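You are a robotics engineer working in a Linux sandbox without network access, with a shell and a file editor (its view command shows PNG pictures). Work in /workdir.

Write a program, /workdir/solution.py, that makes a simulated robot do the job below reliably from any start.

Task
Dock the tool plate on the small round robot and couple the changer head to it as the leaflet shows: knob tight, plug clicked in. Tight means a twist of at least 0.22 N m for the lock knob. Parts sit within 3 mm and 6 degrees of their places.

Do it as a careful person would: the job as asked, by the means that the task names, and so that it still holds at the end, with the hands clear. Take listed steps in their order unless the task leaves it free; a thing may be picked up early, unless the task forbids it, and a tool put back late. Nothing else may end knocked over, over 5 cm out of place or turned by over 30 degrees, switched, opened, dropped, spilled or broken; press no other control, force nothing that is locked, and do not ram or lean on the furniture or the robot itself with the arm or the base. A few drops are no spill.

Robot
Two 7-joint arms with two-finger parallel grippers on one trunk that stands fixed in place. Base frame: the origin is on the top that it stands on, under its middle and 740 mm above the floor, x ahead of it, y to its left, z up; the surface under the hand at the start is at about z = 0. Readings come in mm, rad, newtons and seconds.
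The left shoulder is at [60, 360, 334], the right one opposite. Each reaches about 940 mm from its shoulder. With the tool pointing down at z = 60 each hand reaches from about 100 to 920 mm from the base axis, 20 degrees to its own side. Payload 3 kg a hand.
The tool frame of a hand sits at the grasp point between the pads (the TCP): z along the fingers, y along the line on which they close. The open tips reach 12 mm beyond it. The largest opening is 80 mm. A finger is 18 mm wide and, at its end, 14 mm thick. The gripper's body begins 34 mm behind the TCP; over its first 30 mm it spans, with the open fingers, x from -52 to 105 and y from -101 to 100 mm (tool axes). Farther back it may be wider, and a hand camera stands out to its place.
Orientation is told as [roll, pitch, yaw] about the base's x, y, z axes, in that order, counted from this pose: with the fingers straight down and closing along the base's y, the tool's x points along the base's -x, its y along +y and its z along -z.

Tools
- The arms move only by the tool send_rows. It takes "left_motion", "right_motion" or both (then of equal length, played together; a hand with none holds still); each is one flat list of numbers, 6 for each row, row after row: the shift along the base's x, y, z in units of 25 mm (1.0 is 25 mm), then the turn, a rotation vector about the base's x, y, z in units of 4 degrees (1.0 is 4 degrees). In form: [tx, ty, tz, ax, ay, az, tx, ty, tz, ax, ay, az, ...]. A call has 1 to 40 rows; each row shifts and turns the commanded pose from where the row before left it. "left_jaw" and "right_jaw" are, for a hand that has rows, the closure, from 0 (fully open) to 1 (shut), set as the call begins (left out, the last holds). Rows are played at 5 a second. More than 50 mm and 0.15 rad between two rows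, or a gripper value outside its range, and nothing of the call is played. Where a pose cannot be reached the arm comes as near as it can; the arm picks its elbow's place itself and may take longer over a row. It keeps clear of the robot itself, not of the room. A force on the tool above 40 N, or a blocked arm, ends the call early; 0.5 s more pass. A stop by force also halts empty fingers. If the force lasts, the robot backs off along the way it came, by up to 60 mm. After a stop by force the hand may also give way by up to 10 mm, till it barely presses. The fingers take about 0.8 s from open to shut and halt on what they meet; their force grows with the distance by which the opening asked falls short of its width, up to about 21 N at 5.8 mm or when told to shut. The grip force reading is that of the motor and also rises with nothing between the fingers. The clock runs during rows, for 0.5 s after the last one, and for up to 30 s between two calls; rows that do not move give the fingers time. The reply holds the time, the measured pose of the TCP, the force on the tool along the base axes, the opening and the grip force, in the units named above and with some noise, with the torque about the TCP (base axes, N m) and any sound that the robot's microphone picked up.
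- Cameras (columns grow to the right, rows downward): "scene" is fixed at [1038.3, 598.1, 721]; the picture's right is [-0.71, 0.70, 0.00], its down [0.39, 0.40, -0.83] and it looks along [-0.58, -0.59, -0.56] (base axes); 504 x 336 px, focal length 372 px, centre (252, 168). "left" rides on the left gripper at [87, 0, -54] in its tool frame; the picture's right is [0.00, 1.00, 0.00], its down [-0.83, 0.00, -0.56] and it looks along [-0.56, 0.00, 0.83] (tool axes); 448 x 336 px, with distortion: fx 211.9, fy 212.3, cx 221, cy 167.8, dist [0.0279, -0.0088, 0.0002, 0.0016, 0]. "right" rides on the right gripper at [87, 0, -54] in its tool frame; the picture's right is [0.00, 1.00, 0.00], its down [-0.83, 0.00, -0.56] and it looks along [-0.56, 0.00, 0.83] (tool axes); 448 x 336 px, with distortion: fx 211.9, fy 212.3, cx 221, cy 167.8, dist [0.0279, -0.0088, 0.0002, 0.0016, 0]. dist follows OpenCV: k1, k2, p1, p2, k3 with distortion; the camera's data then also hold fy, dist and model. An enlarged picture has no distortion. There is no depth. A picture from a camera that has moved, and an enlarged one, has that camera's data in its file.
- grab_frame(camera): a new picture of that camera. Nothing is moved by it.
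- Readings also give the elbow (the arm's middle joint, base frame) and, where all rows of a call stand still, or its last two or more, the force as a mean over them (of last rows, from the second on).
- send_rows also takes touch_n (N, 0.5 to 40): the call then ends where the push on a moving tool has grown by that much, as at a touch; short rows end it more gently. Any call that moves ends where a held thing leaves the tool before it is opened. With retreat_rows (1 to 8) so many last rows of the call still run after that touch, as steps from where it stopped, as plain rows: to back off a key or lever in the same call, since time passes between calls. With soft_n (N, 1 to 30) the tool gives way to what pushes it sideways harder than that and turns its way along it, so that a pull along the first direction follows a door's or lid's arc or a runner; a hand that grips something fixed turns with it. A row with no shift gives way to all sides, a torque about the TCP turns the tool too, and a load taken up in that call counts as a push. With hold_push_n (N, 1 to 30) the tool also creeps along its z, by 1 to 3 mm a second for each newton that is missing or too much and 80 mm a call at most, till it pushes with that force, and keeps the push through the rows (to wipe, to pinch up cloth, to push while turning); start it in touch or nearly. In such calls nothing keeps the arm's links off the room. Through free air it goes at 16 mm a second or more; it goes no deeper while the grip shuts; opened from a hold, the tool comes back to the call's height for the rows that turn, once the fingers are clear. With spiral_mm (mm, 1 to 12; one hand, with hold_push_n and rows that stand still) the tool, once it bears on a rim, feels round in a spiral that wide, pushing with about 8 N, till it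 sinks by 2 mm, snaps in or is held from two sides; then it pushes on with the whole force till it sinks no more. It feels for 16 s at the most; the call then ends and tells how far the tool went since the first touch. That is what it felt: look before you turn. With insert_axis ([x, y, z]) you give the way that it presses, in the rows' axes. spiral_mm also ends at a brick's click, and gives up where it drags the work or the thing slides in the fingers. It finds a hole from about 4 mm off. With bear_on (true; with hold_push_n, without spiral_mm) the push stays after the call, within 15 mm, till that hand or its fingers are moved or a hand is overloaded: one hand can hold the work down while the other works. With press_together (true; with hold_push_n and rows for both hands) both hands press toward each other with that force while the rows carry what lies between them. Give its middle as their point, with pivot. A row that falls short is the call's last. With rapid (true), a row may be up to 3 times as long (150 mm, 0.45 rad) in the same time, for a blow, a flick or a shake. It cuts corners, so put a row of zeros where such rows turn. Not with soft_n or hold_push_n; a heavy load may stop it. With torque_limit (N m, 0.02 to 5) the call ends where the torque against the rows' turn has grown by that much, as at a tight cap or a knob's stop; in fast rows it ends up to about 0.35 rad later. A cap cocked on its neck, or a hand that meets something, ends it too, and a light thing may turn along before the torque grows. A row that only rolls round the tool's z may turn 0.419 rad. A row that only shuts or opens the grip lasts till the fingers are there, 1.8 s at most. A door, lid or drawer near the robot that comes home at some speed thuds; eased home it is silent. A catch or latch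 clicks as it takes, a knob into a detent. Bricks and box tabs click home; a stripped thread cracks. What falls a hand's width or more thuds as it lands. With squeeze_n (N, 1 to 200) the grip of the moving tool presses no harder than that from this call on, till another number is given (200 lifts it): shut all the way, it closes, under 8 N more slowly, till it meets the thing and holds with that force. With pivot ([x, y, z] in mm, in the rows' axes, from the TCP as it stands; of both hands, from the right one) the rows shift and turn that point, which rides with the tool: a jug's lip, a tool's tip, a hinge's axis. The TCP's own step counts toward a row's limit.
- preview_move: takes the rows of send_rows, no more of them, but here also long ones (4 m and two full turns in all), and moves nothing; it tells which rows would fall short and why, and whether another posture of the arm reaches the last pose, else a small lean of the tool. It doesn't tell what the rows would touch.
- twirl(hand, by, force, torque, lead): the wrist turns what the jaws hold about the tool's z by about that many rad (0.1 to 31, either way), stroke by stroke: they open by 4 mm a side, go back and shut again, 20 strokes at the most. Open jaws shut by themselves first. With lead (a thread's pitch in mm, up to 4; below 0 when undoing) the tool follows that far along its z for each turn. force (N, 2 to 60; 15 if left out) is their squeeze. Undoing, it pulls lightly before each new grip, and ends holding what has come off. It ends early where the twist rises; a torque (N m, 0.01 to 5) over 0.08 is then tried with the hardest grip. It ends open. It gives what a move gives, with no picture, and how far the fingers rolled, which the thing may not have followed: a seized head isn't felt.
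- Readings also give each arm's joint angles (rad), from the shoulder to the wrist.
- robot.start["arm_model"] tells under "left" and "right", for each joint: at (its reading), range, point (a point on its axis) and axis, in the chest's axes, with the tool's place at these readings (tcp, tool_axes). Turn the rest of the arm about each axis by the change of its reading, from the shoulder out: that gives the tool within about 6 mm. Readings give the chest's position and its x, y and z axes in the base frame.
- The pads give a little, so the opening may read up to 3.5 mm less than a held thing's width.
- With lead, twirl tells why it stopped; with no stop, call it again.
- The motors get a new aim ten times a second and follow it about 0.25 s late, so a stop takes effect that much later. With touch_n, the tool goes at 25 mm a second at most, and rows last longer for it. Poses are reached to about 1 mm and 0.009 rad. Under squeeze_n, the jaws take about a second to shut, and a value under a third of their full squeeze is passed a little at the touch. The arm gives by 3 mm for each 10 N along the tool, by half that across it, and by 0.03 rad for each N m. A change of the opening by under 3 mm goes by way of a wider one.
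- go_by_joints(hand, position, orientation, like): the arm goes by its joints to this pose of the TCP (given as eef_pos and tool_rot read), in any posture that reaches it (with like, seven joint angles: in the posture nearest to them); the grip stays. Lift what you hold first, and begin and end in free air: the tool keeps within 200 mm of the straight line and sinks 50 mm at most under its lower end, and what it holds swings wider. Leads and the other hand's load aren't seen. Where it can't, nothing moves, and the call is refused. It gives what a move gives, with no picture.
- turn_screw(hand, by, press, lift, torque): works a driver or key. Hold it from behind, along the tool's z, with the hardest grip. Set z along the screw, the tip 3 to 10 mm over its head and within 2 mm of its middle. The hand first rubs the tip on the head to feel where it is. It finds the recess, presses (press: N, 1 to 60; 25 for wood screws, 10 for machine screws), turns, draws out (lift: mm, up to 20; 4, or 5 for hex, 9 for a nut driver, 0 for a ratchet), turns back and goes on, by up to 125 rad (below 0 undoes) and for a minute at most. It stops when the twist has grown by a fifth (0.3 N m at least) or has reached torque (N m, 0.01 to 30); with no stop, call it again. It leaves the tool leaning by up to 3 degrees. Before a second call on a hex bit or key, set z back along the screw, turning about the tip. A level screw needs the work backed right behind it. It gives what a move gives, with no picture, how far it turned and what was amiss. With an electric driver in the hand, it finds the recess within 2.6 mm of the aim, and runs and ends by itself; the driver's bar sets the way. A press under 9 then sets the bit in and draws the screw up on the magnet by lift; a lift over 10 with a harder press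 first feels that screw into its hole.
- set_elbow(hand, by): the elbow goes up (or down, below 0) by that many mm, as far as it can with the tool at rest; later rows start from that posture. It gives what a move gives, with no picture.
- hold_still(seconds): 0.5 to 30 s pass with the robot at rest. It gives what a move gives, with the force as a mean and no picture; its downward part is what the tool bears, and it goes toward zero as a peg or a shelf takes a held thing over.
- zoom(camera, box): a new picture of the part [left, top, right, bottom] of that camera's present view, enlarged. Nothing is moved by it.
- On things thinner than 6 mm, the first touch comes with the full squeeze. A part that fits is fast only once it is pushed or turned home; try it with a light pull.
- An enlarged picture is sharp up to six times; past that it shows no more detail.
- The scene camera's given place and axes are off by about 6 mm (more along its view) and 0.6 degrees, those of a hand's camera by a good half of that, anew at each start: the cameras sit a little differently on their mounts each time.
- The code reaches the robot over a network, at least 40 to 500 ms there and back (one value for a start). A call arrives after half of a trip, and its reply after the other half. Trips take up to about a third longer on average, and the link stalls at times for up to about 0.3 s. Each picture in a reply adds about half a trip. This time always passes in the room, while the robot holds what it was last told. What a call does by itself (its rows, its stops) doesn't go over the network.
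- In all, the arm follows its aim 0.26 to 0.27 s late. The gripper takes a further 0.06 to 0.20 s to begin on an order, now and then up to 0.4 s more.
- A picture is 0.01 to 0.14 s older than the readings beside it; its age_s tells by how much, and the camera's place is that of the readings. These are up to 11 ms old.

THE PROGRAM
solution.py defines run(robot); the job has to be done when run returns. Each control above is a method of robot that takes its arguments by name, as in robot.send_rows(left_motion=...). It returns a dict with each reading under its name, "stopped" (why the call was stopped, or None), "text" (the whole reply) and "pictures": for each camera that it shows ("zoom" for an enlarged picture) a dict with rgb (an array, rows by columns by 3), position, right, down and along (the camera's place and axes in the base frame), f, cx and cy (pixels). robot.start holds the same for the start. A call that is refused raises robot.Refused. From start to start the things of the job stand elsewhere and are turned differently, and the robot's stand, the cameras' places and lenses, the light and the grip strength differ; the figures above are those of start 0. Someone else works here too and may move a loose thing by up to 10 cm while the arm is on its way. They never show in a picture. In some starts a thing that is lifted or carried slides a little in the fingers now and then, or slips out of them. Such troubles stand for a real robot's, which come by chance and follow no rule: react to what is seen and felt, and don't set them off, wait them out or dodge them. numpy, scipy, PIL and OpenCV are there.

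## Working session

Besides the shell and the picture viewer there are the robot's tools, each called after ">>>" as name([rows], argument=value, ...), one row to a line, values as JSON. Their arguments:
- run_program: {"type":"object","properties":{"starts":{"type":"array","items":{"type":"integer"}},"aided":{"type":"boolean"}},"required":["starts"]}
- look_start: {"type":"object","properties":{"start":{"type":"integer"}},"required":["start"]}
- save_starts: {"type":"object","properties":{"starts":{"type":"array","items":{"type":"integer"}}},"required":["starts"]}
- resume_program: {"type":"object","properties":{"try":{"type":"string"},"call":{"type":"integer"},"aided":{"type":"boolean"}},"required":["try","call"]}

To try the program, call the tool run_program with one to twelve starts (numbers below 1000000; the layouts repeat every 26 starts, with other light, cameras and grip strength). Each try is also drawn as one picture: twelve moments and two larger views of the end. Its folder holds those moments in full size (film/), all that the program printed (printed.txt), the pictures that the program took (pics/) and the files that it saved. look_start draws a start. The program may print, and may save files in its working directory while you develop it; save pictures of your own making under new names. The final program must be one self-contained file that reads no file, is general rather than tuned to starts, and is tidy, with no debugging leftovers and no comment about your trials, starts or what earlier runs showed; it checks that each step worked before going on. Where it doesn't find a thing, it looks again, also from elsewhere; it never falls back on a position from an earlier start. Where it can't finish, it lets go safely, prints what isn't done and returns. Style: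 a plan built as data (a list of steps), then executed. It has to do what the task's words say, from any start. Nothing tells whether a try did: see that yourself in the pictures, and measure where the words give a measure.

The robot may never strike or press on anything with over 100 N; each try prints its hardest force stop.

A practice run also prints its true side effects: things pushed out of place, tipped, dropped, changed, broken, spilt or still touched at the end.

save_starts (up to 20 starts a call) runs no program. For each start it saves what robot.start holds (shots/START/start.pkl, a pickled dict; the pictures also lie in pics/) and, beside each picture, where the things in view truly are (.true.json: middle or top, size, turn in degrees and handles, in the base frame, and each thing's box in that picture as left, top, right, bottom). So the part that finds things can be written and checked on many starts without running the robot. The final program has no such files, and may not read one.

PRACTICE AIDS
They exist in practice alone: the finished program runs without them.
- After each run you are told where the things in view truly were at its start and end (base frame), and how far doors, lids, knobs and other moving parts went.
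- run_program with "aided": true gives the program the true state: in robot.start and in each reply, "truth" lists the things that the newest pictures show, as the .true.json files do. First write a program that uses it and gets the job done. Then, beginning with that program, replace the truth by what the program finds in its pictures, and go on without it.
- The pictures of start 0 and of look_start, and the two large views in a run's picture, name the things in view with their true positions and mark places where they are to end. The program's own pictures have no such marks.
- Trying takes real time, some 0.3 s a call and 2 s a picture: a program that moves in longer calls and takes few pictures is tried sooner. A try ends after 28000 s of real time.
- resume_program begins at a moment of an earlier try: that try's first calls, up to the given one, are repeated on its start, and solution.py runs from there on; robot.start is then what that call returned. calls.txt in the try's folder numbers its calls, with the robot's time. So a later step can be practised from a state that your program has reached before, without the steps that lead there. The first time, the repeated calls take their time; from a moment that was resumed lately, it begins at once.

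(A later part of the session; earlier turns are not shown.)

```bash
cd /workdir && cat src/6_job.py
```

```text
# ----------------------------------------------------------------------------------------- job

@dataclass(frozen=True)
class Step:
    """Bring a part to its seat on a base.

    `seat` is where its foot ends up, `depth` how far it sinks to get there, and `proud` how far
    above the seat it comes to rest before it is screwed or pressed home.
    """
    action: str
    part: str
    base: str
    seat: tuple
    depth: float
    proud: float = 0


PLAN = [
    Step("set_in", "blue post", "round robot", (-38, 0, 88), 12),
    Step("set_in", "orange post", "round robot", (38, 0, 88), 12),
    Step("set_in", "plate", "round robot", (0, 0, 124), 13),
    Step("set_in", "pin 1", "plate", (*PIN_HOLES[0], 4), 12),
    Step("set_in", "pin 2", "plate", (*PIN_HOLES[1], 4), 12),
    Step("set_in", "head", "plate", (0, 0, 16), 38),
    Step("screw_on", "knob", "head", (0, 0, 26), 12, proud=8),
    Step("click_in", "plug", "head", (64, 0, 16), 10, proud=4),
]
SEARCH_ORDER = ("holder", "plate", "head", "knob", "plug", "blue post", "orange post", "pin 1", "pin 2")
ATTEMPTS = 12
TRIES_PER_GRIP = 2
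SURE = 0.5
THREAD_PITCH = 1.25
SNUG_TWIST, LEAST_TWIST, AIMED_TWIST = 0.15, 0.26, 0.35
HOLD_DOWN = 8


def kind_of(key):
    return key.rstrip(" 12")


class Job:
    """Carries out the plan, checking each step by touch and by eye."""

    def __init__(self, robot):
        readings = dict(robot.start)
        self.arms = [Arm(robot, side, readings) for side in ("left", "right")]
        self.scene = Camera(robot, "scene")
        self.world = World(self.arms)
        self.things = self.world.things
        self.held = self.held_key = self.grip = None
        self.last_seen, self.mirages, self.on_thread, self.setbacks = {}, [], False, 0

    # Getting about.

    def travel(self, arm, goal, opening=None, onward=None):
        """Take a clear path to a state, from which another can be reached. False if there is none."""
        held = self.held if arm is self.arm else None
        for states in self.world.routes(arm, goal, opening or arm.opening, [self.held_key], held)[:2]:
            last_leg = np.zeros((0, 5)) if onward is None else spaced([goal, onward], 30)[1:]
            whole = np.vstack([states, last_leg])
            self.make_room(arm, whole)
            if arm.can_play(whole):
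                self.arm = arm
                if not self.follow(arm, states, opening):
                    raise Trouble("the arm fell short of its goal")
                if len(last_leg) and self.world.rows_on_course(arm, last_leg) < len(last_leg):
                    arm.square_up()
                return True
        return False

    def follow(self, arm, states, opening=None):
        """Play a path, bringing the elbow back whenever it strays. False if the arm falls short."""
        while len(states):
            count = self.world.rows_on_course(arm, states)
            if count < min(3, len(states)):
                arm.square_up()
                count = max(self.world.rows_on_course(arm, states), 2)
            risky = self.world.overhang(arm.postures(states[:count])) > 2 * OVERHANG
            count = np.r_[risky != risky[0], True].argmax()
            self.checked(arm.play(states[:count], opening, **({"touch_n": 10} if risky[0] else {})))
            if length(arm.state[:3] - states[count - 1, :3]) > 10:
                return False
            states = states[count:]
        self.world.note_free(arm.silhouette(OVERHANG + 5))
        return True

    def visit(self, viewpoints):
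        """Go to the best viewpoint that can be got to. False if there is none."""
        return any(self.travel(choice.arm, choice.state, 80) for choice in viewpoints[:6])

    def approach(self, choices, height):
        """Go to some height above the best choice that can be got to, and return it. The others count as failures."""
        for choice in choices[:8]:
            self.world.failures.append(choice)
            if self.travel(choice.arm, raised(choice.state, height), choice.opening, choice.state):
                return self.world.failures.pop()
        return None

    def make_room(self, arm, states):
        """Take the other arm, as far as can be, clear of these states and of the way on to the work."""
        over_work = arm.unwound([[*self.centre[:2], 220, yaw, 0] for yaw in (0, 90, 180, 270)])
        onward = np.linspace(np.r_[states[-1, :2], 240, states[-1, 3:]], over_work[0], 5)
        idle, needed, wanted = self.world.other(arm), arm.postures(states), arm.postures([*onward, *over_work])
        gap, later_gap = (self.world.gap_between(idle.posture, balls)[0] for balls in (needed, wanted))
        if min(gap, later_gap) < ARM_GAP and not self.park(idle, needed, wanted, ARM_GAP) and gap < ARM_GAP - 15:
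            self.park(idle, needed, wanted, gap + 12)

    def park(self, arm, needed, wanted, least_gap):
        """Take an empty hand out of the way of some postures of the other arm. False if there is no way out."""
        standing = self.world.other(arm).posture
        passing_gap = min(least_gap, self.world.gap_between(arm.posture, standing)[0] - 15)
        for choice in self.world.parkings(arm, needed, wanted, least_gap)[:6]:
            for route in self.world.routes(arm, choice.state, arm.opening, [self.held_key]):
                if self.world.gap_between(arm.postures(route), standing).min() > passing_gap and arm.can_play(route):
                    self.follow(arm, route)
                    if self.world.gap_between(arm.posture, needed)[0] < ARM_GAP:
                        arm.square_up()
                    return True
        return False

    def holds(self):
        return abs(self.arm.opening - self.grip.width) < 4.5

    def checked(self, reply):
        if self.held and not self.holds():
            raise Trouble(f"the {self.held_key} has left the fingers")
        if reply["stopped"]:
            raise Trouble(reply["stopped"])

    def rise(self):
        self.checked(self.arm.shift(HOVER * UP, 20))

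    # Looking.

    def overviews(self):
        """Wide pictures: from where the cameras are, then from each hand as it turns round higher up."""
        yield [self.scene.take(), *(arm.look() for arm in self.arms)]
        for arm, turn in itertools.product(self.arms, (-140, -70, 0, 70, 140)):
            start = arm.commanded
            goal = arm.unwound([*start[:2], 400, arm.azimuth(start) + turn, 0])
            self.checked(arm.play(spaced([start, np.r_[goal[:3], start[3:]], goal], 30)[1:], touch_n=10))
            yield [arm.look()]

    def find_work(self):
        """Note where the round robot stands, with more doubt of a place that failed. Returns the pictures."""
        failed = self.centre if self.things else np.full(3, np.inf)
        self.things.clear()
        overviews, drums = [], []
        for views in self.overviews():
            overviews += views
            for drum in itertools.chain(*map(find_drums, views)):
                drum.score -= 0.3 * (length(drum.pose[:3, 3] - failed) < 60)
                drums.append(drum)
            if any(drum.score > SURE for drum in drums):
                break
        if not drums:
            raise Trouble("the round robot is not to be seen")
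        self.things["round robot"] = max(drums, key=by_score)
        return overviews

    def prepare(self):
        """Find the round robot, survey the table round it, and tune both hand cameras on its rings."""
        overviews = self.find_work()
        self.world.note_free(overviews[0].eye[None])
        for view in overviews:
            self.note_table(view)
        self.arm = min(self.arms, key=lambda arm: abs(length(self.centre - arm.shoulder * (1, 1, 0)) - 500))
        views = [view for azimuth in self.compass(4) for view in self.survey(azimuth)]
        self.note_leaflet(overviews + views)
        for arm in (self.arm, self.world.other(self.arm)):
            self.calibrate(arm)
        self.note_leaflet(overviews[1:] + views, self.things.get("leaflet"))
        for key in SEARCH_ORDER:
            self.things.update({key: part for part in self.sightings(key, views)[:1] if part.score > SURE})

    @property
    def centre(self):
        return self.things["round robot"].pose[:3, 3] * (1, 1, 0)

    def compass(self, count):
        """Directions all round, in an order that the wrist can follow without unwinding."""
        azimuths = [self.arm.unwound([*self.centre, 360 * i / count, 0])[3] for i in range(count)]
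        return sorted(azimuths, key=lambda yaw: yaw * np.sign(np.mean(azimuths) - self.arm.state[3] + 1e-6))

    def panorama(self, viewpoints):
        """Two pictures side by side from the best of some viewpoints."""
        if not self.visit(viewpoints):
            return []
        views = [self.arm.look_at_pixel((column, 0), 1.75) for column in (0, self.arm.camera.size[0])]
        for view in views:
            self.note_table(view)
        return views

    def survey(self, azimuth, radius=270, distance=480):
        """Pictures of the table, looking outward from the round robot."""
        target, yaws = self.centre + radius * direction(azimuth), azimuth + np.array([0, -20, 20])
        return self.panorama(self.world.viewpoints(self.arms, self.arm, target, distance, (), yaws, (0, 12, -12)))

    def note_table(self, view):
        """Widen the known table by what a picture shows of it, less the doubt that grows with distance."""
        for border in table_region(view):
            points = view.at_height(border[::4, 0], 0)
            doubt = 5 + 0.012 * length(points - view.eye) ** 2 / view.eye[2]
            points += doubt[:, None] * unit(self.centre - points)
            self.world.table = hull_of(self.world.table, points[doubt < 60, :2])

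    def note_leaflet(self, views, known=None):
        others = self.world.others("leaflet")
        leaflet = known or find_leaflet(views, self.centre, others)
        if leaflet:
            self.things["leaflet"] = refine(leaflet, views, [10, 10, 0, 0, 0, 3], others, reaches=(6, 3))

    def calibrate(self, arm):
        """Look at the rings from several sides to learn how the camera sits on the hand."""
        known, top = self.things["round robot"], self.centre + 100 * UP
        for distance in (300, 380, 250):
            if self.visit(self.world.viewpoints([arm], arm, top, distance, ["round robot"])):
                views = [arm.look(top, 150)]
                found = find_rings(self.centre, views[0])
                if found:
                    break
        else:
            raise Trouble("the round robot's rings are not to be seen")
        top = moved(found.pose, 100 * UP)
        for azimuth, distance, pitch in zip(self.compass(4), (150, 210, 150, 210), (0, 20, 20, 0)):
            if self.visit(self.world.viewpoints([arm], arm, top, distance, yaws=azimuth + np.array([0, -25, 25]),
                                                pitches=(pitch, pitch - 15))):
                views.append(arm.look(top, 65))
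        found = tune_camera(found, views)
        if found.score < SURE:
            raise Trouble("the camera could not be tuned on the rings")
        if known.name == "drum":
            self.things["round robot"] = found
        else:
            arm.set_bias(known.pose[:3, 3] - found.pose[:3, 3])

    def sightings(self, key, views, may_lie=False, guesses=()):
        """Where these pictures may show a part, the likeliest first. Places where a grip found nothing count less."""
        others, found = self.world.others(key), []
        for view in views:
            fits = [refound(guess, view, 5, others) for guess in guesses]
            for fit in fits + search(kind_of(key), view, others, may_lie):
                doubt = 0.1 * sum(length(fit.middle - place) < 15 for place in self.mirages)
                found.append(doubted(fit, doubt + (0.25 * dullness(fit, view, others) if fit.name == "pin" else 0)))
        return best_first(found)

    def forget(self, key):
        if key in self.things:
            self.last_seen[key] = self.things.pop(key).middle

    def dismiss(self, key):
        """Forget a part, and trust sightings at that place less."""
        self.mirages.append(self.things[key].middle)
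        self.forget(key)

    def outlooks(self, key):
        """Pictures from more and more places: where the part was last seen, then all round."""
        if key in self.last_seen:
            target = self.last_seen[key] * (1, 1, 0)
            for distance, yaws in ((320, YAWS[::2]), (400, self.arm.state[3] + np.array([120, 150, 180, 210, 240]))):
                yield self.panorama(self.world.viewpoints(self.arms, self.arm, target, distance, ["round robot"], yaws))
        for count, radius, distance in ((4, 200, 480), (7, 170, 340), (7, 430, 400)):
            for azimuth in self.compass(count):
                if self.world.beyond(self.centre + radius * direction(azimuth), self.world.table) < 0:
                    yield self.survey(azimuth, radius, distance)

    def guesses(self, step):
        """Where a missing part may be: in its seat if it was lost there, else where pictures suggest."""
        seat = self.seat_of(step) @ pose(step.proud * UP)
        if step.part in self.last_seen and length((self.last_seen[step.part] - seat[:3, 3])[:2]) < 15:
            yield Thing(kind_of(step.part), seat)
        tried = []
        for views in self.outlooks(step.part):
            for guess in self.sightings(step.part, views, may_lie=True):
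                if guess.score > 0.33 and all(length(guess.middle - place) > 20 for place in tried):
                    tried.append(guess.middle)
                    yield guess

    def inspect(self, key, guess):
        """Take a close look at where a part may be, and note how it rests there. False if it is not there."""
        world = self.world.with_thing(key, guess)
        if not self.visit(world.viewpoints(self.arms, self.arm, guess.middle, 200, [key])):
            return False
        view = self.arm.look(guess.middle, min(guess.shape.radius, 70) + 30)
        guesses = [guess, end_for_end(guess)] if on_edge(guess) else [guess]
        found = [part for part in self.sightings(key, [view], True, guesses) if part.score > SURE]
        for part in found[:1]:
            if part.name == "pin" and on_edge(part):
                part = tip_ahead(refound(part, view, 5, world.others(key)), view)
            self.things[key] = part
        return bool(found)

    def find(self, step):
        """Make sure that a part's place is known."""
        if step.part not in self.things and not any(self.inspect(step.part, guess) for guess in self.guesses(step)):
            self.mirages.clear()
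            raise DeadEnd(f"the {step.part} is not to be seen")

    def look_again(self, key):
        """Measure a loose part from close by, unless it is hidden. One that has gone is forgotten."""
        part, others = self.things[key], self.world.others(key)
        view = self.arm.look(part.middle, min(part.shape.radius, 70) + 22)
< truncated lines 304-359 >
...np.array([entry_to(self.things[key], state, choice.opening), state])
        self.world.failures.append(choice)
        if not np.isfinite(self.world.rate(arm, way, choice.opening, [key], margin=choice.grip.margin - 1.3)).all():
            raise Trouble(f"the {key} stands too close to something for this grip")
        arm.settle(raised(way[0], HOVER - 8), 1.2)
        self.checked(arm.play(spaced([raised(way[0], HOVER - 8), *way], 5)[1:], touch_n=6))
        part = self.look_again(key)
        state = grasp_on(part)
        if length(state[:2] - arm.state[:2]) > 7:
            raise Trouble(f"the {key} has moved")
        arm.settle(state, 0.7)
        arm.set_opening(0)
        grip = replace(choice.grip, width=max(arm.opening, 8)) if choice.grip.rough else choice.grip
        if abs(arm.opening - grip.width) > 4:
            arm.set_opening(grip.opening)
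            self.dismiss(key)
            raise Trouble(f"the fingers did not close on the {key}")
        self.world.failures.pop()
        self.held, self.held_key, self.grip, self.setbacks = gripped(part, arm.tool, grip), key, grip, 0
        if not upright(part):
            self.draw_clear(part)
        self.rise()

    def draw_clear(self, part):
        """Draw a fallen part away from what stands over it, so that it does not catch there on the way up."""
        offsets = self.world.skins(self.held_key) - part.middle
        overhead = offsets[(offsets[:, 2] > 12) & (length(offsets[:, :2]) < part.shape.radius + 4)]
        if len(overhead):
            shift = 2 * UP - 18 * unit(overhead.mean(0) * (1, 1, 0))
            goal = self.arm.commanded + np.r_[shift, 0, 0]
            if np.isfinite(self.world.rate_descent(self.arm, goal[None], self.arm.opening, [self.held_key])[0]):
                self.arm.shift(shift, 5, touch_n=5)

    def bring(self, seat, height):
        """Carry the held part to that height above a pose. Returns the hand state for the pose itself, if any."""
        choice = self.approach(self.world.placings(self.arm, self.held_key, self.held, self.grip, seat, 0.3), height)
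        return choice.state if choice else None

    def state_for(self, seat, like):
        """The hand state, near a given one, that puts the held part at a pose."""
        held, tool = self.held.pose, tool_poses(like)[0]
        seat = tool @ in_hand(self.held.at(seat), tool).pose
        state = state_of(seat @ inverse(held))
        state[3] = like[3] + wrapped(state[3] - like[3])
        state[:3] += seat[:3, 3] - (tool_poses(state)[0] @ held)[:3, 3]
        return state

    def foot_height(self):
        return (self.arm.tool @ self.held.pose)[2, 3]

    def let_go(self, at=None):
        self.things[self.held_key] = self.held.at(self.arm.tool @ self.held.pose if at is None else at)
        self.held = self.held_key = None
        self.arm.set_opening(min(self.grip.width + 12, 80))
        self.rise()

    def put_at(self, place):
        """Set the held part down on the table at a pose. False if that cannot be reached."""
        state = self.bring(place, 30)
        if state is None:
            return False
        unsteady = 0.1 < abs(place[2, 2]) < 0.99
        key, measurable = self.held_key, not (self.grip.rough or unsteady) and self.setbacks < TRIES_PER_GRIP
        if measurable:
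            self.look_in_hand()
            state = self.state_for(place, state)
        self.arm.glide(raised(state, -4), 2, touch_n=3)
        self.let_go(place)
        if not measurable:
            self.forget(key)
        return True

    def set_down(self, step):
        """Put the held part on a free spot of the table, where it can be gripped better."""
        key, fallbacks = self.held_key, []
        for place in self.world.free_places(self.arm, key):
            if len(fallbacks) >= 32:
                break
            there = self.held.at(place)
            for placing in self.world.placings(self.arm, key, self.held, self.grip, place, 0.3)[:1]:
                for later in self.grasps(step, self.world.with_thing(key, there))[:1]:
                    if placing.cost < FAILURE_COST and later.direct and self.put_at(place):
                        return
                    fallbacks.append(replace(there, score=-placing.cost - later.cost - 2 * tilt_of(there)))
        if not any(self.put_at(there.pose) for there in best_first(fallbacks)[:6]):
            raise DeadEnd(f"no place to set the {key} down")

    def push_clear(self, step):
        """Push a part that cannot be gripped where it lies."""
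        key, part = step.part, self.things[step.part]
        pushable = part.name not in ROUND_PARTS or (part.name == "knob" and not on_edge(part))
        choice = self.approach(self.world.pushes(key, self.seat_of(step), self.arm), HOVER) if pushable else None
        if choice is None:
            self.dismiss(key)
            raise Trouble(f"the {key} is out of reach")
        self.world.failures.append(choice)
        self.checked(self.arm.glide(choice.state, 5, touch_n=6))
        self.arm.shift(choice.shift, 4, touch_n=15)
        self.things[key] = part.at(pose((self.arm.state[:3] - choice.state[:3] - choice.slack) * (1, 1, 0)) @ part.pose)
        self.arm.shift(-4 * unit(choice.shift), 4)
        self.rise()
        if not self.inspect(key, self.things[key]):
            self.forget(key)

    # Seating.

    def line_up(self, step):
        """Bring the part just above its seat. Returns the hand state that would seat it."""
        if self.held and self.setbacks >= TRIES_PER_GRIP:
            self.set_down(step)
        if not self.held:
            self.fetch(step)
        state = self.bring(self.seat_of(step), step.depth + 22)
        if state is None:
            self.set_down(step)
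            raise Trouble(f"the {step.part} has to be gripped anew")
        self.checked(self.arm.glide(raised(state, step.depth + 11), 8, touch_n=5))
        view = self.look_in_hand()
        self.adjust(step.base, view, [self.held.at(self.arm.tool @ self.held.pose)])
        state = self.state_for(self.seat_of(step), state)
        self.checked(self.arm.glide(raised(state, step.depth + 4), 8, touch_n=5))
        self.arm.settle(raised(state, step.depth + 4))
        return state

    def adjust(self, key, view, hiding=()):
        """Correct a seated thing's place by a picture, if that shows it well."""
        others = [*self.world.others(key, self.held_key), *hiding]
        thing = self.things[key]
        if len(outline(thing, view, others)[0]) > 45:
            found = refine(thing, [view], [0.7, 0.7, 0, 0, 0, 0.4], others, reaches=(5, 3, 2))
            if found.score > SURE:
                self.things[key] = found

    def lower(self, step, state, force):
        """Lower the part till it comes to rest, feeling for the hole if need be."""
        arm, level = self.arm, self.seat_of(step)[2, 3] + step.proud
        arm.clicked = False
        arm.shift((state[2] + step.proud - 4 - arm.state[2]) * UP, 2, touch_n=force)
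        if self.foot_height() > level + 1.6:
            arm.play([arm.commanded] * 3, hold_push_n=12, spiral_mm=3, insert_axis=[0, 0, -1])
        if not self.holds():
            raise Trouble(f"the {step.part} has left the fingers")
        if self.foot_height() > level + 1.6 and not arm.clicked:
            raise Trouble(f"the {step.part} stops {self.foot_height() - level:.0f} mm short")

    def release(self, state):
        """Take all force off a seated part, and leave it."""
        self.arm.ease_off()
        self.arm.settle(np.r_[state[:2], self.arm.state[2], state[3:]], 0.6)
        self.let_go()

    def set_in(self, step):
        state = self.line_up(step)
        self.lower(step, state, 8)
        self.release(state)
        self.confirm(step)

    def screw_on(self, step):
        """Start the knob on the stud and turn it till the twist is reached with the knob down on the head."""
        if not self.on_thread:
            self.lower(step, self.line_up(step), 4)
            self.things[step.part], self.held, self.held_key = self.held.at(self.seat_of(step)), None, None
            self.on_thread = True
        else:
            self.return_to_knob(step)
        arm, axis = self.arm, self.seat_of(step)[:3, 3] + (GRIPS["knob"][0].tips + FINGER_TIP[2]) * UP
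        for _ in range(5):
            reply = arm.call("twirl", hand=arm.side, by=25, lead=THREAD_PITCH, torque=SNUG_TWIST)
            arm.trust_readings(1.0)
            arm.settle(np.r_[axis[:2], axis[2] + 2, arm.easy_yaw(), 0], 0.8)
            if reply["stopped"]:
                break
        twist, excess = self.tighten(), self.feel_top(self.things[step.part])
        if twist < LEAST_TWIST or abs(excess) > 1.8:
            self.on_thread = -3 < excess < step.proud - 2.5
            if not self.on_thread:
                self.forget(step.part)
            raise Trouble(f"the knob bore {twist:.2f} N m, and its top is {excess:.1f} mm above its place")
        print(f"knob: tightened with {twist:.2f} N m")

    def tighten(self):
        """Turn the knob slowly, pressing down so that the plate stays on its posts. Returns the twist that it bore."""
        arm, grip, twists = self.arm, GRIPS["knob"][0], [0.0, 0.0]
        arm.set_opening(0)
        if abs(arm.opening - grip.width) < 4:
            arm.shift(-GIVE_PER_NEWTON * HOLD_DOWN * UP, 1.2)
            while len(twists) < 16 and np.mean(twists[-2:]) < AIMED_TWIST:
                self.checked(arm.play([arm.commanded - [0, 0, 0, 1.5, 0]] * 3))
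                twists.append(arm.readings[arm.side + "_ft_torque"][2])
        arm.set_opening(grip.opening)
        arm.trust_readings(1.0)
        return np.convolve(twists, [0.5, 0.5], "valid").max()

    def return_to_knob(self, step):
        choices = [choice for choice in self.grasps(step, self.world) if choice.state[4] == 0]
        choice = self.approach(choices, HOVER)
        if choice is None:
            raise Trouble("the knob is out of reach")
        self.checked(self.arm.glide(raised(choice.state, 3), 5, touch_n=6))

    def feel_top(self, part):
        """How much higher than expected the lowest edge of the shut fingers finds a part's top."""
        arm, state = self.arm, self.arm.commanded
        turn = tool_poses(state)[0, :3, :3]
        tip = FINGER_TIP * (np.clip(-10 * turn[2, 0], -0.9, 0.9), 0, 1)
        state[:3] = np.r_[part.middle[:2], part.skin[:, 2].max()] - turn @ tip
        self.checked(arm.glide(raised(state, 18), 10))
        arm.set_opening(1)
        arm.glide(raised(state, -6), 1.5, touch_n=3)
        excess = arm.state[2] - state[2]
        self.rise()
        return excess

    def click_in(self, step):
        """Press the plug home, a little harder each time, till it is heard to click."""
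        state = self.line_up(step)
        self.lower(step, state, 6)
        for force in (15, 22, 30):
            if not self.arm.clicked:
                self.arm.glide(raised(state, -GIVE_PER_NEWTON * force - 0.5), 1, touch_n=force)
        self.release(state)
        self.confirm(step)

    def sees_seated(self, step):
        """Whether a picture from here shows a part in its seat. Its place is noted in any case."""
        key, seat = step.part, self.seat_of(step)
        part, others = Thing(kind_of(key), seat), self.world.others(key)
        view = self.arm.look(part.middle, min(part.shape.radius, 60) + 15)
        slack = [1.5, 1.5, 0, 0, 0, 0 if part.name in ROUND_PARTS else 1.5]
        found = refound(part, view, 2, others, slack)
        seen = found.score > 0.36 and length(found.pose[:2, 3] - seat[:2, 3]) < 3
        self.things[key] = found if seen else part
        return seen

    def confirm(self, step):
        """Check that a part sits in its seat: a round one by its click or its height, a flat one by eye."""
        key, seated = step.part, self.sees_seated(step)
        arm, part = self.arm, self.things[key]
        if part.name in ROUND_PARTS:
            seated = (step.action == "click_in" and arm.clicked) or abs(self.feel_top(part)) < 2.5
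        else:
            for turn in (90, -90):
                yaws = arm.state[3] + turn + np.array([0, -30, 30, 180])
                if not seated and self.visit(self.world.viewpoints([arm], arm, part.middle, 190, [key], yaws)):
                    seated = self.sees_seated(step)
        if not seated:
            self.forget(key)
            raise Trouble(f"the {key} does not sit in its place")

    # The whole job.

    def recover(self):
        """After trouble: note a part that has left the fingers, and get the hand up and clear."""
        arm = self.arm
        self.setbacks += 1
        if self.held and not self.holds():
            self.things[self.held_key] = self.held.at(arm.tool @ self.held.pose)
            self.forget(self.held_key)
            self.held = self.held_key = None
            self.world.failures.clear()
        cramped = not np.isfinite(self.world.rate(arm, arm.state[None], arm.opening, [self.held_key], self.held, 20)[0])
        if cramped or arm.state[2] < 65:
            arm.shift(HOVER * UP, 10, touch_n=15)

    def attempt(self, label, action, *arguments, tries=ATTEMPTS):
        """Do something, recovering and trying again; an unforeseen error is a dead end. False if it never works."""
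        self.world.failures.clear()
        spent = 0
        while spent < tries:
            try:
                if spent:
                    self.recover()
                action(*arguments)
                return True
            except Exception as error:
                print(f"{label}: {error}")
                spent += error.weight if isinstance(error, Trouble) else DeadEnd.weight
        return False

    def lay_aside(self):
        """Put a part that is still held on a free spot of the table."""
        self.recover()
        if self.held and not any(self.put_at(place) for place in self.world.free_places(self.arm, self.held_key)[:12]):
            raise DeadEnd(f"no place to set the {self.held_key} down")

    def stand_back(self):
        """Lower and let go of whatever is still held, and take the hand away from the work."""
        if self.held:
            self.arm.shift(-self.arm.state[2] * UP, 5, touch_n=4)
            self.let_go()
        standing = self.world.other(self.arm).posture
        if "round robot" in self.things and not self.park(self.arm, standing, standing, ARM_GAP):
            self.rise()


def run(robot):
    job, remaining = Job(robot), list(PLAN)
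    if job.attempt("survey", job.prepare, tries=5):
        while remaining and job.attempt(remaining[0].part, getattr(job, remaining[0].action), remaining[0]):
            print(f"{remaining.pop(0).part}: done")
    job.attempt("hands free", job.lay_aside, tries=3)
    job.attempt("hands clear", job.stand_back, tries=2)
    print("Not done: " + ", ".join(step.part for step in remaining) if remaining else "The job is done.")
```

```bash
cd /workdir && cat src/5_plan.py
```

```text
# ------------------------------------------------------------------------------------ planning

@dataclass(frozen=True)
class Grip:
    """A way to hold a part: its width there, and how far above its foot the fingertips end.

    `across` is the part's axis along which the fingers close, unless they close on something round.
    A rough grip, perhaps at some skew, serves only to move the part to where there is more room.
    """
    width: float
    tips: float
    across: int = None
    cost: float = 0
    rough: bool = False
    skew: float = 0

    @property
    def opening(self):
        return self.width + 20

    @property
    def margin(self):
        return 0.5 if self.rough else 2.5


GRIPS = {
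    "blue post": [Grip(20, 16), Grip(10, 38.5, cost=25)],
    "orange post": [Grip(20, 16), Grip(7, 38.5, cost=25)],
    "plate": [Grip(8, 24), Grip(54, 9.5, across=1, cost=15)],
    "pin": [Grip(12, 15.5)],
    "head": [Grip(54, 4, across=1), Grip(26, 13, across=2)],
    "knob": [Grip(35, 3)],
    "plug": [Grip(18, 15)],
}
SET_DOWN_TIPS = {"plate": tipped([0, 25, -25, 48, -48]), "head": tipped([0], [90]) + tipped([90, -90, 180]),
                 "knob": tipped([0, 20, 35, 50, 90, 110, 180])}
YAWS = np.arange(0, 360, 15)
PITCH_TIERS = ((0,), (15, -15, 25, -25), (5, -5, 10, -10, 30, -30, 36, -36, 43, 50))
TUMBLING_PITCHES = (-25, 50)
FINGER_TIP = np.array([9, 0, 12])
HOVER = 55
PASSING_HEIGHTS = (14, 28, 42)
DETOUR = 90
ROUGH_COST = 140
FAILURE_COST = 50
OVERHANG = 15
LINK_GAP = 20
ARM_GAP = 35


@dataclass(order=True)
class Choice:
    """A hand state for an arm, with what goes with it."""
    cost: float
    arm: Arm = field(compare=False)
    state: np.ndarray = field(compare=False)
    opening: float = field(default=None, compare=False)
    grip: Grip = field(default=None, compare=False)
    direct: bool = field(default=True, compare=False)
    shift: np.ndarray = field(default=None, compare=False)
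    slack: np.ndarray = field(default=None, compare=False)


def ranked(costs, arm, states, **details):
    return sorted(Choice(cost, arm, state, **details) for cost, state in zip(costs, states) if np.isfinite(cost))


def raised(states, height):
    return np.asarray(states, float) + [0, 0, height, 0, 0]


def in_hand(part, tool):
    """The part as it lies in the tool's frame. A round part is spun about its axis to face the fingers."""
    held = inverse(tool) @ part.pose
    if part.name in ROUND_PARTS:
        across = unit(np.cross((0, 1, 0) if abs(held[1, 2]) < 0.98 else UP, held[:3, 2]))
        held[:3, :2] = np.c_[across, np.cross(held[:3, 2], across)]
    return part.at(held)


def gripped(part, tool, grip):
    """As in_hand, once the fingers have drawn the part to their middle and squared it with their pads."""
    held = in_hand(part, tool)
    spot = moved(held.pose, grip.tips * UP)
    skew = 0 if grip.rough or grip.across == 2 else np.degrees(np.arcsin(held.pose[1, 2]))
    hinge = unit(np.cross((0, 1, 0), held.pose[:3, 2]))
    return held.at(nudge(np.r_[spot * (1, 0, 1), skew * hinge]) @ pose(-spot) @ held.pose)


def lean(held):
    """The angle between a held part's axis and the hand's."""
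    return angle_between(held.pose[:3, 2], -UP)


def grips_on(part):
    """The grips in which the fingers close level, the rough ones included."""
    steep_axis = 1 if abs(part.pose[2, 1]) > 0.6 else 2
    grips = [grip for grip in GRIPS[part.name] if grip.across != steep_axis]
    if part.name in ROUND_PARTS and not upright(part):
        return grips[:1] + [Grip(np.ptp(part.shape.corners @ pose(roll=skew)[:3, 1]), part.shape.middle[2], skew=skew,
                                 cost=ROUGH_COST, rough=True) for skew in range(-75, 91, 15)]
    if part.name in ROUND_PARTS or (tilt_of(part) > 50 and part.name == "head" and not on_end(part)):
        return grips + [replace(grips[0], cost=ROUGH_COST, rough=True)]
    return grips


def grasp_states(part, grip, pitches):
    """Hand states from which the fingers close on a part, and nothing else of the hand touches it.

    For a fallen part, they are pitched so that the hand can turn it back, or stand the head on its flat end.
    """
    axis, heights = part.pose[:3, 2], part.skin[:, 2]
    facing = heading(axis) + grip.skew if grip.across is None else heading(part.pose[:3, grip.across]) + 90
    yaws = YAWS if grip.across is None and abs(axis[2]) > 0.95 else (facing, facing + 180)
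    states = np.array([[0, 0, 0, yaw, pitch] for yaw in yaws for pitch in pitches], float)
    if on_end(part):
        states[:, 4] += 90 * np.sign(np.cos(np.radians(states[:, 3] - heading(axis))))
    turns = tool_poses(states)[:, :3, :3]
    along, down = (np.abs(vector @ turns) @ FINGER_TIP for vector in (axis, UP))
    if grip.rough or grip.across == 2:
        states[:, :3] = np.r_[part.middle[:2], max(part.middle[2], heights.max() - FINGER_TIP[2])]
    else:
        states[:, :3] = moved(part.pose, (grip.tips + along)[:, None] * UP)
    states[:, 2] = np.maximum(states[:, 2], heights.min() + down + 2)
    usable = hand_shape(round(grip.opening)).distance((part.skin - states[:, None, :3]) @ turns).min(1) > 2
    if grip.rough:
        reach = 5 if abs(axis[2]) > 0.95 else np.clip(np.ptp(part.skin @ direction(facing)) / 2 - 4, 7, 11)
        aside = np.pad(reach * np.cross(turns[:, :, 1], UP), ((0, 0), (0, 2)))
        return np.vstack([(states + side * aside)[usable] for side in (0, 1, -1)])
    if part.name == "head" and (grip.across == 2 or axis[2] < -0.5):
        return states[usable & (turns[:, :, 2] @ part.pose[:3, 0] > 0.4)]
    if axis[2] < -0.95:
        return states[usable & np.isin(states[:, 4], TUMBLING_PITCHES)]
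    return states[usable & (turns[:, :, 2] @ axis < 0.02) & (turns[:, 2, 2] < -0.2)]


def entry_to(part, state, opening):
    """Where the hand comes down for a grip: farther back, if the part overhangs the place of the fingers."""
    passing, tool = np.vstack([part.skin - height * UP for height in PASSING_HEIGHTS]), tool_poses(state)[0]
    for distance in (0, 15, 25, 35):
        shift = distance * np.sign(state[4]) * direction(state[3])
        if hand_shape(round(opening)).distance(moved(inverse(tool), passing - shift)).min() > 2 + distance / 5:
            return state + np.r_[shift, 0, 0]
    return state


class World:
    """What stands where, and which hand states and paths keep clear of it."""

    def __init__(self, arms):
        self.arms, self.things, self.failures = arms, {}, []
        self.fixtures = [Thing("mast", pose())] + [Thing("arm base", pose(arm.shoulder * (1, 1, 0))) for arm in arms]
        self.table = self.known_free = np.zeros((0, 2))
        self.note_free(np.vstack([arm.silhouette() for arm in arms] + [thing.skin for thing in self.fixtures]))

    def others(self, *skip):
        return [thing for key, thing in self.things.items() if key not in skip] + self.fixtures

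    def skins(self, *skip):
        return np.vstack([thing.skin for thing in self.others(*skip)])

    def note_free(self, points):
        """No wall stands between points that lie inside the room."""
        self.known_free = hull_of(self.known_free, points[:, :2])

    def beyond(self, points, *areas):
        """How far points lie outside the outline of some areas."""
        sides = ConvexHull(np.vstack(areas)).equations
        return (points[..., :2] @ sides[:, :2].T + sides[:, 2]).max(-1)

    def overhang(self, balls):
        """How far postures reach past the table's edge, where a wall may stand."""
        return np.maximum((self.beyond(balls, self.table, self.known_free) + BALL_RADII).max(1), 0)

    @staticmethod
    def link_gaps(arm, balls, points):
        """For each posture, how far the forearm stays from points other than those of its own base."""
        foreign = KDTree(points[length(points[:, :2] - arm.shoulder[:2]) > 190], balanced_tree=False)
        return (foreign.query(balls[:, FOREARM], distance_upper_bound=130)[0] - BALL_RADII[FOREARM]).min(1)

    def rate(self, arm, states, opening, skip=(), held=None, margin=2.5, most_overhang=np.inf):
        """A cost for each hand state: infinite if out of reach or closer to something than the margin."""
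        joints, reached = arm.solve(states)
        slack = np.minimum(joints - arm.limits[:, 0], arm.limits[:, 1] - joints) - [0, 0, 0, 0.04, 0, 0, 0.06]
        slack = np.c_[slack, joints[:, 3] - 0.5]
        balls, tools, hand = arm.balls(joints), tool_poses(states), hand_shape(round(opening))
        overhang = self.overhang(balls)
        crowding = np.maximum(190 - (length(balls - arm.shoulder * (1, -1, 1)) - BALL_RADII).min(1), 0)
        cost = 30 * np.maximum(0.35 - slack, 0).sum(1) + 0.4 * overhang + 0.004 * crowding ** 2
        cost[~reached | (slack.min(1) < 0.03) | (overhang > most_overhang)] = np.inf
        points = self.skins(*skip)
        link_gaps, margins = self.link_gaps(arm, balls, points), np.broadcast_to(margin, len(states))
        for i in np.flatnonzero(np.isfinite(cost)):
            back, tool = inverse(tools[i]), tools[i]
            near = moved(back, points[length(points - moved(tool, (0, 0, -60))) < 175])
            gap = min(hand.distance(near).min(initial=50), link_gaps[i],
                      (hand.distance(moved(back, balls[i, UPPER_ARM])) - BALL_RADII[UPPER_ARM]).min())
            if held is not None:
                gap = min(gap, held.distance(near).min(initial=50), moved(tool, held.skin)[:, 2].min())
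            floor = moved(tool, hand.corners)[:, 2].min()
            cost[i] += np.inf if gap < margins[i] or floor < 1.2 else 0.03 * max(25 - gap, 0) ** 2
        return cost

    def rate_descent(self, arm, states, opening, skip=(), margin=2.5):
        """As rate, for states that are entered from straight above. Those like one that failed cost more."""
        cost = self.rate(arm, states, opening, skip, margin=margin)
        for height in PASSING_HEIGHTS:
            slanted = np.flatnonzero(np.isfinite(cost) & (np.abs(states[:, 4]) > 10))
            if len(slanted):
                passing = self.rate(arm, raised(states[slanted], height), opening, skip, margin=0.3)
                cost[slanted[np.isinf(passing)]] = np.inf
        usable = np.isfinite(cost)
        if usable.any():
            cost[usable] += 0.5 * self.rate(arm, raised(states[usable], HOVER), opening, skip)
        for failure in self.failures:
            alike = (np.abs(states - failure.state) < (20, 20, 20, 35, 8)).all(1)
            cost += FAILURE_COST * alike * (failure.arm is arm)
        return cost

    def effort(self, arm, states, active):
        """A small cost for the way to these states, for waking the other arm, and for crowding it."""
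        change, crossing = states - arm.state, np.maximum(-np.sign(arm.shoulder[1]) * states[:, 1], 0)
        return 0.004 * length(change[:, :3]) + 0.012 * np.abs(change[:, 3]) + 8 * (arm is not active) + 0.07 * crossing

    def hidden_share(self, points, state, skip=()):
        """The share of some points that other things hide from the camera."""
        eye = (tool_poses(state)[0] @ CAMERA_IN_TOOL)[:3, 3]
        return np.any([thing.hides(points, eye) for thing in self.others(*skip)], axis=0).mean()

    def placings(self, arm, key, held, grip, seat, margin=2.5):
        """Ways to put a held part at a pose, the cheapest first."""
        tools = [seat @ pose(yaw=yaw) @ inverse(held.pose) for yaw in (YAWS if held.name in ROUND_PARTS else [0])]
        states = [state_of(tool) for tool in tools if abs(tool[2, 1]) < 0.15 and tool[2, 2] < -0.3]
        if not states:
            return []
        states = arm.unwound(states)
        off_centre = np.abs(states[:, 3] - arm.azimuth(states) - arm.roll_sign * np.degrees(arm.limits[6].mean()))
        return ranked(self.rate_descent(arm, states, grip.width + 12, [key], margin) + 0.015 * off_centre, arm, states)

    def grasps(self, key, seat, active, most_lean=90):
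        """Ways to grip a part, counting what it then costs to seat it or to set it down in between."""
        part, choices, endings = self.things[key], [], {}
        spots = part.skin[::len(part.skin) // 20 + 1]
        for pitches in PITCH_TIERS:
            for grip, arm in itertools.product(grips_on(part), self.arms):
                states = arm.unwound(grasp_states(part, grip, pitches))
                if not len(states) or (choices and min(choices).cost < grip.cost + 15):
                    continue
                cost = self.rate_descent(arm, states, grip.opening, [key], grip.margin) + grip.cost
                cost += self.effort(arm, states, active) + 0.45 * np.abs(states[:, 4]) * upright(part)
                if grip.rough:
                    cost += 0.5 * length(states[:, :2] - part.middle[:2])
                    choices += ranked(cost, arm, states, opening=grip.opening, grip=grip, direct=False)[:3]
                    continue
                for choice in ranked(cost, arm, states, opening=grip.opening, grip=grip)[:12]:
                    held = gripped(part, tool_poses(choice.state)[0], grip)
                    kind = (arm.side, grip, *(held.pose[:3, :3].round(1).ravel() + 0.0))
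                    if kind not in endings:
                        placings = self.placings(arm, key, held, grip, seat) if lean(held) < most_lean else []
                        endings[kind] = placings[0].cost if placings else np.inf
                    choice.direct = endings[kind] < DETOUR
                    choice.cost += 0.1 * lean(held) + min(endings[kind], DETOUR)
                    for height in (0, HOVER):
                        choice.cost += 20 * self.hidden_share(spots, raised(choice.state, height), [key])
                    choices.append(choice)
            if choices and min(choices).cost < 30:
                break
        return sorted(choices)

    def free_places(self, arm, key):
        """Poses on the open table at which an arm could set a part down: the most upright first, then the roomiest.

        The plate and the knob right themselves from a tilt.
        """
        part, centre = self.things[key], self.things["round robot"].pose[:3, 3] * (1, 1, 0)
        places = np.array([centre + radius * direction(yaw) for radius in (230, 290, 350, 410) for yaw in YAWS])
        places = places[length(places - arm.shoulder * (1, 1, 0)) < 820]
        room = np.minimum(KDTree(self.skins(key)[:, :2]).query(places[:, :2])[0], -self.beyond(places, self.table))
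        awkward = np.min([np.abs(length(places - each.shoulder * (1, 1, 0)) - 520) for each in self.arms], axis=0)
        order = np.argsort(0.05 * length(places - part.pose[:3, 3]) + 0.1 * awkward - np.minimum(room, 130))
        places = [places[i] for i in order if room[i] > min(part.shape.radius + 25, 100)][:8]
        tips = tipped([0]) if upright(part) else SET_DOWN_TIPS.get(part.name, tipped([0, 90]))
        return [pose(place) @ rest for tip in tips for place in places
                for rest in rest_poses(part.name, [tip])[::10 if tip[2, 2] > 0.99 else 5]]

    def with_thing(self, key, thing):
        """A copy of the world in which one thing stands elsewhere."""
        world = copy.copy(self)
        world.things = {**self.things, key: thing}
        return world

    def slides(self, key, seat, active):
        """For each way to slide a part: its direction, and the distances after which it can be gripped, with costs."""
        part, points = self.things[key], self.skins(key)
        for forward in (direction(heading(part.pose[:3, 0]) + turn) for turn in (90, -90, 180, 0)):
            ends = []
            for distance in (35, 55, 80, 110, 140):
                there = part.at(pose(distance * forward) @ part.pose)
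                if there.distance(points).min() < min(12, part.distance(points).min() - 2) or not self.bears(there):
                    break
                grasps = self.with_thing(key, there).grasps(key, seat, active)
                ends += [(grasp.cost + 0.1 * distance, distance) for grasp in grasps[:1]]
            yield forward, sorted(ends)[:3]

    def pushes(self, key, seat, active):
        """Ways to push a flat part, low down and with shut fingers, till it can be gripped."""
        part, choices, opening = self.things[key], [], 0.1
        level = part.skin[:, 2].min() + 3
        for forward, ends in self.slides(key, seat, active):
            behind = part.middle + ((part.skin[part.skin[:, 2] > level] - part.middle) @ forward).min() * forward
            for arm, gap in itertools.product(self.arms if ends else (), (17, 23, 30)):
                states = arm.unwound([[*(behind - gap * forward), heading(forward) + yaw, pitch]
                                      for yaw in (0, 90, 180, 270) for pitch in range(-28, 50, 7)])
                states[:, 2] = level + np.abs(tool_poses(states)[:, 2, :3]) @ FINGER_TIP
                cost = self.rate_descent(arm, states, opening) + self.effort(arm, states, active)
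                cost += 0.2 * np.abs(states[:, 4])
                states, cost = states[np.isfinite(cost)], cost[np.isfinite(cost)]
                for end_cost, distance in ends if len(states) else ():
                    shift = (distance + gap - 14) * forward
                    way_cost = np.max([self.rate_descent(arm, states + np.r_[share * shift, 0, 0], opening, [key])
                                       for share in (0.33, 0.67, 1)], axis=0)
                    choices += ranked(cost + way_cost + end_cost, arm, states, opening=opening, shift=shift,
                                      slack=(gap - 12) * forward)
        return sorted(choices)

    def bears(self, thing):
        """Whether a thing is well inside the edge of the table, or of the round robot if it is up there."""
        if thing.skin[:, 2].min() > 50:
            return length((thing.skin - self.things["round robot"].middle)[:, :2]).max() < 105
        return self.beyond(thing.skin, self.table).max() < -30

    def viewpoints(self, arms, active, target, distance, skip=(), yaws=YAWS[::2], pitches=(0, -15, 20)):
        """Hand states from which the camera sees a point unhindered, above and beside the fingers."""
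        choices, spots = [], target + circle(25, 8, 6)
        for arm in arms:
            states = np.array([[0, 0, 0, yaw, pitch] for yaw in yaws for pitch in pitches], float)
            cameras = tool_poses(states) @ CAMERA_IN_TOOL
            states[:, :3] = target - distance * cameras[:, :3, :3] @ unit(np.array([0, -0.25, 1])) - cameras[:, :3, 3]
            states = arm.unwound(states)
            cost = self.rate(arm, states, 80, margin=20, most_overhang=OVERHANG)
            for choice in ranked(cost + self.effort(arm, states, active) + 0.15 * np.abs(states[:, 4]), arm, states):
                choice.cost += 60 * self.hidden_share(spots, choice.state, skip)
                choices.append(choice)
        return sorted(choices)

    def routes(self, arm, goal, opening, skip=(), held=None):
        """Clear paths to a state, one state for each row. Tight or winding ones only if there are no others."""
        start, goal, found = arm.commanded, np.array(goal, float), []
        most_overhang = self.overhang(arm.postures([start, goal])).max() + OVERHANG

        def costs(states, margin=9):
            from_ends = np.minimum(length(states[:, :2] - start[:2]), length(states[:, :2] - goal[:2]))
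            return self.rate(arm, states, opening, skip, held, np.minimum(1 + from_ends / 3, margin), most_overhang)

        for paths, margin in ((self.plain_paths(arm, start, goal), 22), (self.plain_paths(arm, start, goal), 9),
                              (self.winding_paths(arm, start, goal, costs), 9)):
            for path in paths:
                states = spaced(path, 35 if held or margin < 22 else 45)[1:]
                cost = costs(states, margin)
                if np.isfinite(cost).all() and not arm.flips(states).any():
                    found.append((cost.max() + 0.3 * len(states), states))
                    if cost.max() < max(cost[0], cost[-1]) + 4 or len(found) > 5:
                        break
            if found:
                break
        return [states for _, states in sorted(found, key=lambda pair: pair[0])]

    def plain_paths(self, arm, start, goal):
        """Straight there, or up, across and down."""
        yield [start, goal]
        for height, eased in itertools.product((max(start[2], goal[2]), 170, 240, 320, 410), (False, True)):
            if height >= max(start[2], goal[2]) - (60 if height > 400 else 0):
                ends = [self.eased(arm, state) if eased else state.copy() for state in (start, goal)]
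                ends[0][2] = ends[1][2] = height
                yield [start, *ends, goal]
                yield [start, *self.arc(arm, *ends), goal]

    @staticmethod
    def winding_paths(arm, start, goal, costs):
        """The shortest clear path through a web of states picked at random, if there is one."""
        chance = np.random.default_rng(0)
        scatter = chance.normal(size=(900, 5)) * chance.uniform(0.2, 1.5, (900, 1)) * (90, 90, 130, 40, 15)
        scatter[:, 2] = np.abs(scatter[:, 2])
        shares = chance.uniform(-0.4, 1.4, (900, 1)).clip(0, 1)
        nodes = np.vstack([start, goal, start + shares * (goal - start) + scatter])
        cost = np.r_[0, 0, costs(nodes[2:])]
        nodes, cost = nodes[np.isfinite(cost)], cost[np.isfinite(cost)]
        links = length((nodes[:, None] - nodes) / (35, 35, 35, 12, 7)) ** 1.3 * (20 + cost[:, None] + cost)
        for _ in range(40):
            before, chain = dijkstra(links, indices=1, return_predecessors=True)[1], [0]
            while before[chain[-1]] >= 0:
                chain.append(before[chain[-1]])
            if chain[-1] != 1:
                return
            legs = [spaced(nodes[[a, b]], 35)[1:] for a, b in zip(chain, chain[1:])]
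            states, leg_of = np.vstack(legs), np.repeat(np.arange(len(legs)), [len(leg) for leg in legs])
            blocked = leg_of[np.isinf(costs(states)) | arm.flips(states)]
            if not len(blocked):
                yield nodes[chain]
                return
            for leg in blocked:
                links[chain[leg], chain[leg + 1]] = links[chain[leg + 1], chain[leg]] = 0

    def other(self, arm):
        return self.arms[arm is self.arms[0]]

    def rows_on_course(self, arm, states):
        """How many rows of a path the arm can play before its elbow strays far, or toward something."""
        planned, actual, points = arm.solve(states)[0], arm.track(states), self.skins()

        def clearances(joints):
            balls = arm.balls(joints)
            return np.c_[self.link_gaps(arm, balls, points), self.gap_between(balls, self.other(arm).posture),
                         OVERHANG + LINK_GAP - self.overhang(balls)]

        astray = (clearances(actual) < np.minimum(clearances(planned) - 3, LINK_GAP)).any(1)
        return np.r_[astray | (np.abs(actual - planned)[:, 2] > 0.6), True].argmax()

    @staticmethod
    def eased(arm, state):
        """A state in the same direction from the shoulder, at a comfortable reach."""
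        reach = np.clip(length(state[:2] - arm.shoulder[:2]), 390, 660)
        return np.r_[(arm.shoulder + reach * direction(arm.azimuth(state)))[:2], state[2:4], 0]

    @staticmethod
    def arc(arm, start, end):
        """States from one to another, swinging round the shoulder."""
        polar = [np.r_[length(state[:2] - arm.shoulder[:2]), arm.azimuth(state), state[2:]] for state in (start, end)]
        return [np.r_[(arm.shoulder + each[0] * direction(each[1]))[:2], each[2:]] for each in np.linspace(*polar, 5)]

    @staticmethod
    def gap_between(first_balls, second_balls):
        """For each posture of the first arm, its least distance from any posture of the second."""
        others, radii = second_balls.reshape(-1, 3), np.tile(BALL_RADII, len(second_balls))
        return np.array([((cdist(balls, others) - radii).min(1) - BALL_RADII).min() for balls in first_balls])

    def parkings(self, arm, needed, wanted, least_gap):
        """States in which an idle arm leaves room for postures that the other one needs, and may want later."""
        states = np.array([[*(arm.shoulder + reach * direction(azimuth))[:2], z, azimuth + twist, 0]
                           for reach in (290, 380, 480, 580) for azimuth in range(-90, 91, 10) for z in (330, 470)
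                           for twist in (0, 90, -90)])
        balls = arm.postures(states)
        gap = self.gap_between(balls, needed)
        states, balls, gap = (values[gap > least_gap] for values in (states, balls, gap))
        if not len(states):
            return []
        cost = self.rate(arm, states, arm.opening, margin=25, most_overhang=OVERHANG) + self.effort(arm, states, arm)
        cost += 0.15 * np.maximum(130 - gap, 0) + 0.5 * np.maximum(40 - gap, 0)
        cost += 0.15 * np.maximum(130 - self.gap_between(balls, wanted), 0)
        return ranked(cost, arm, states)
```

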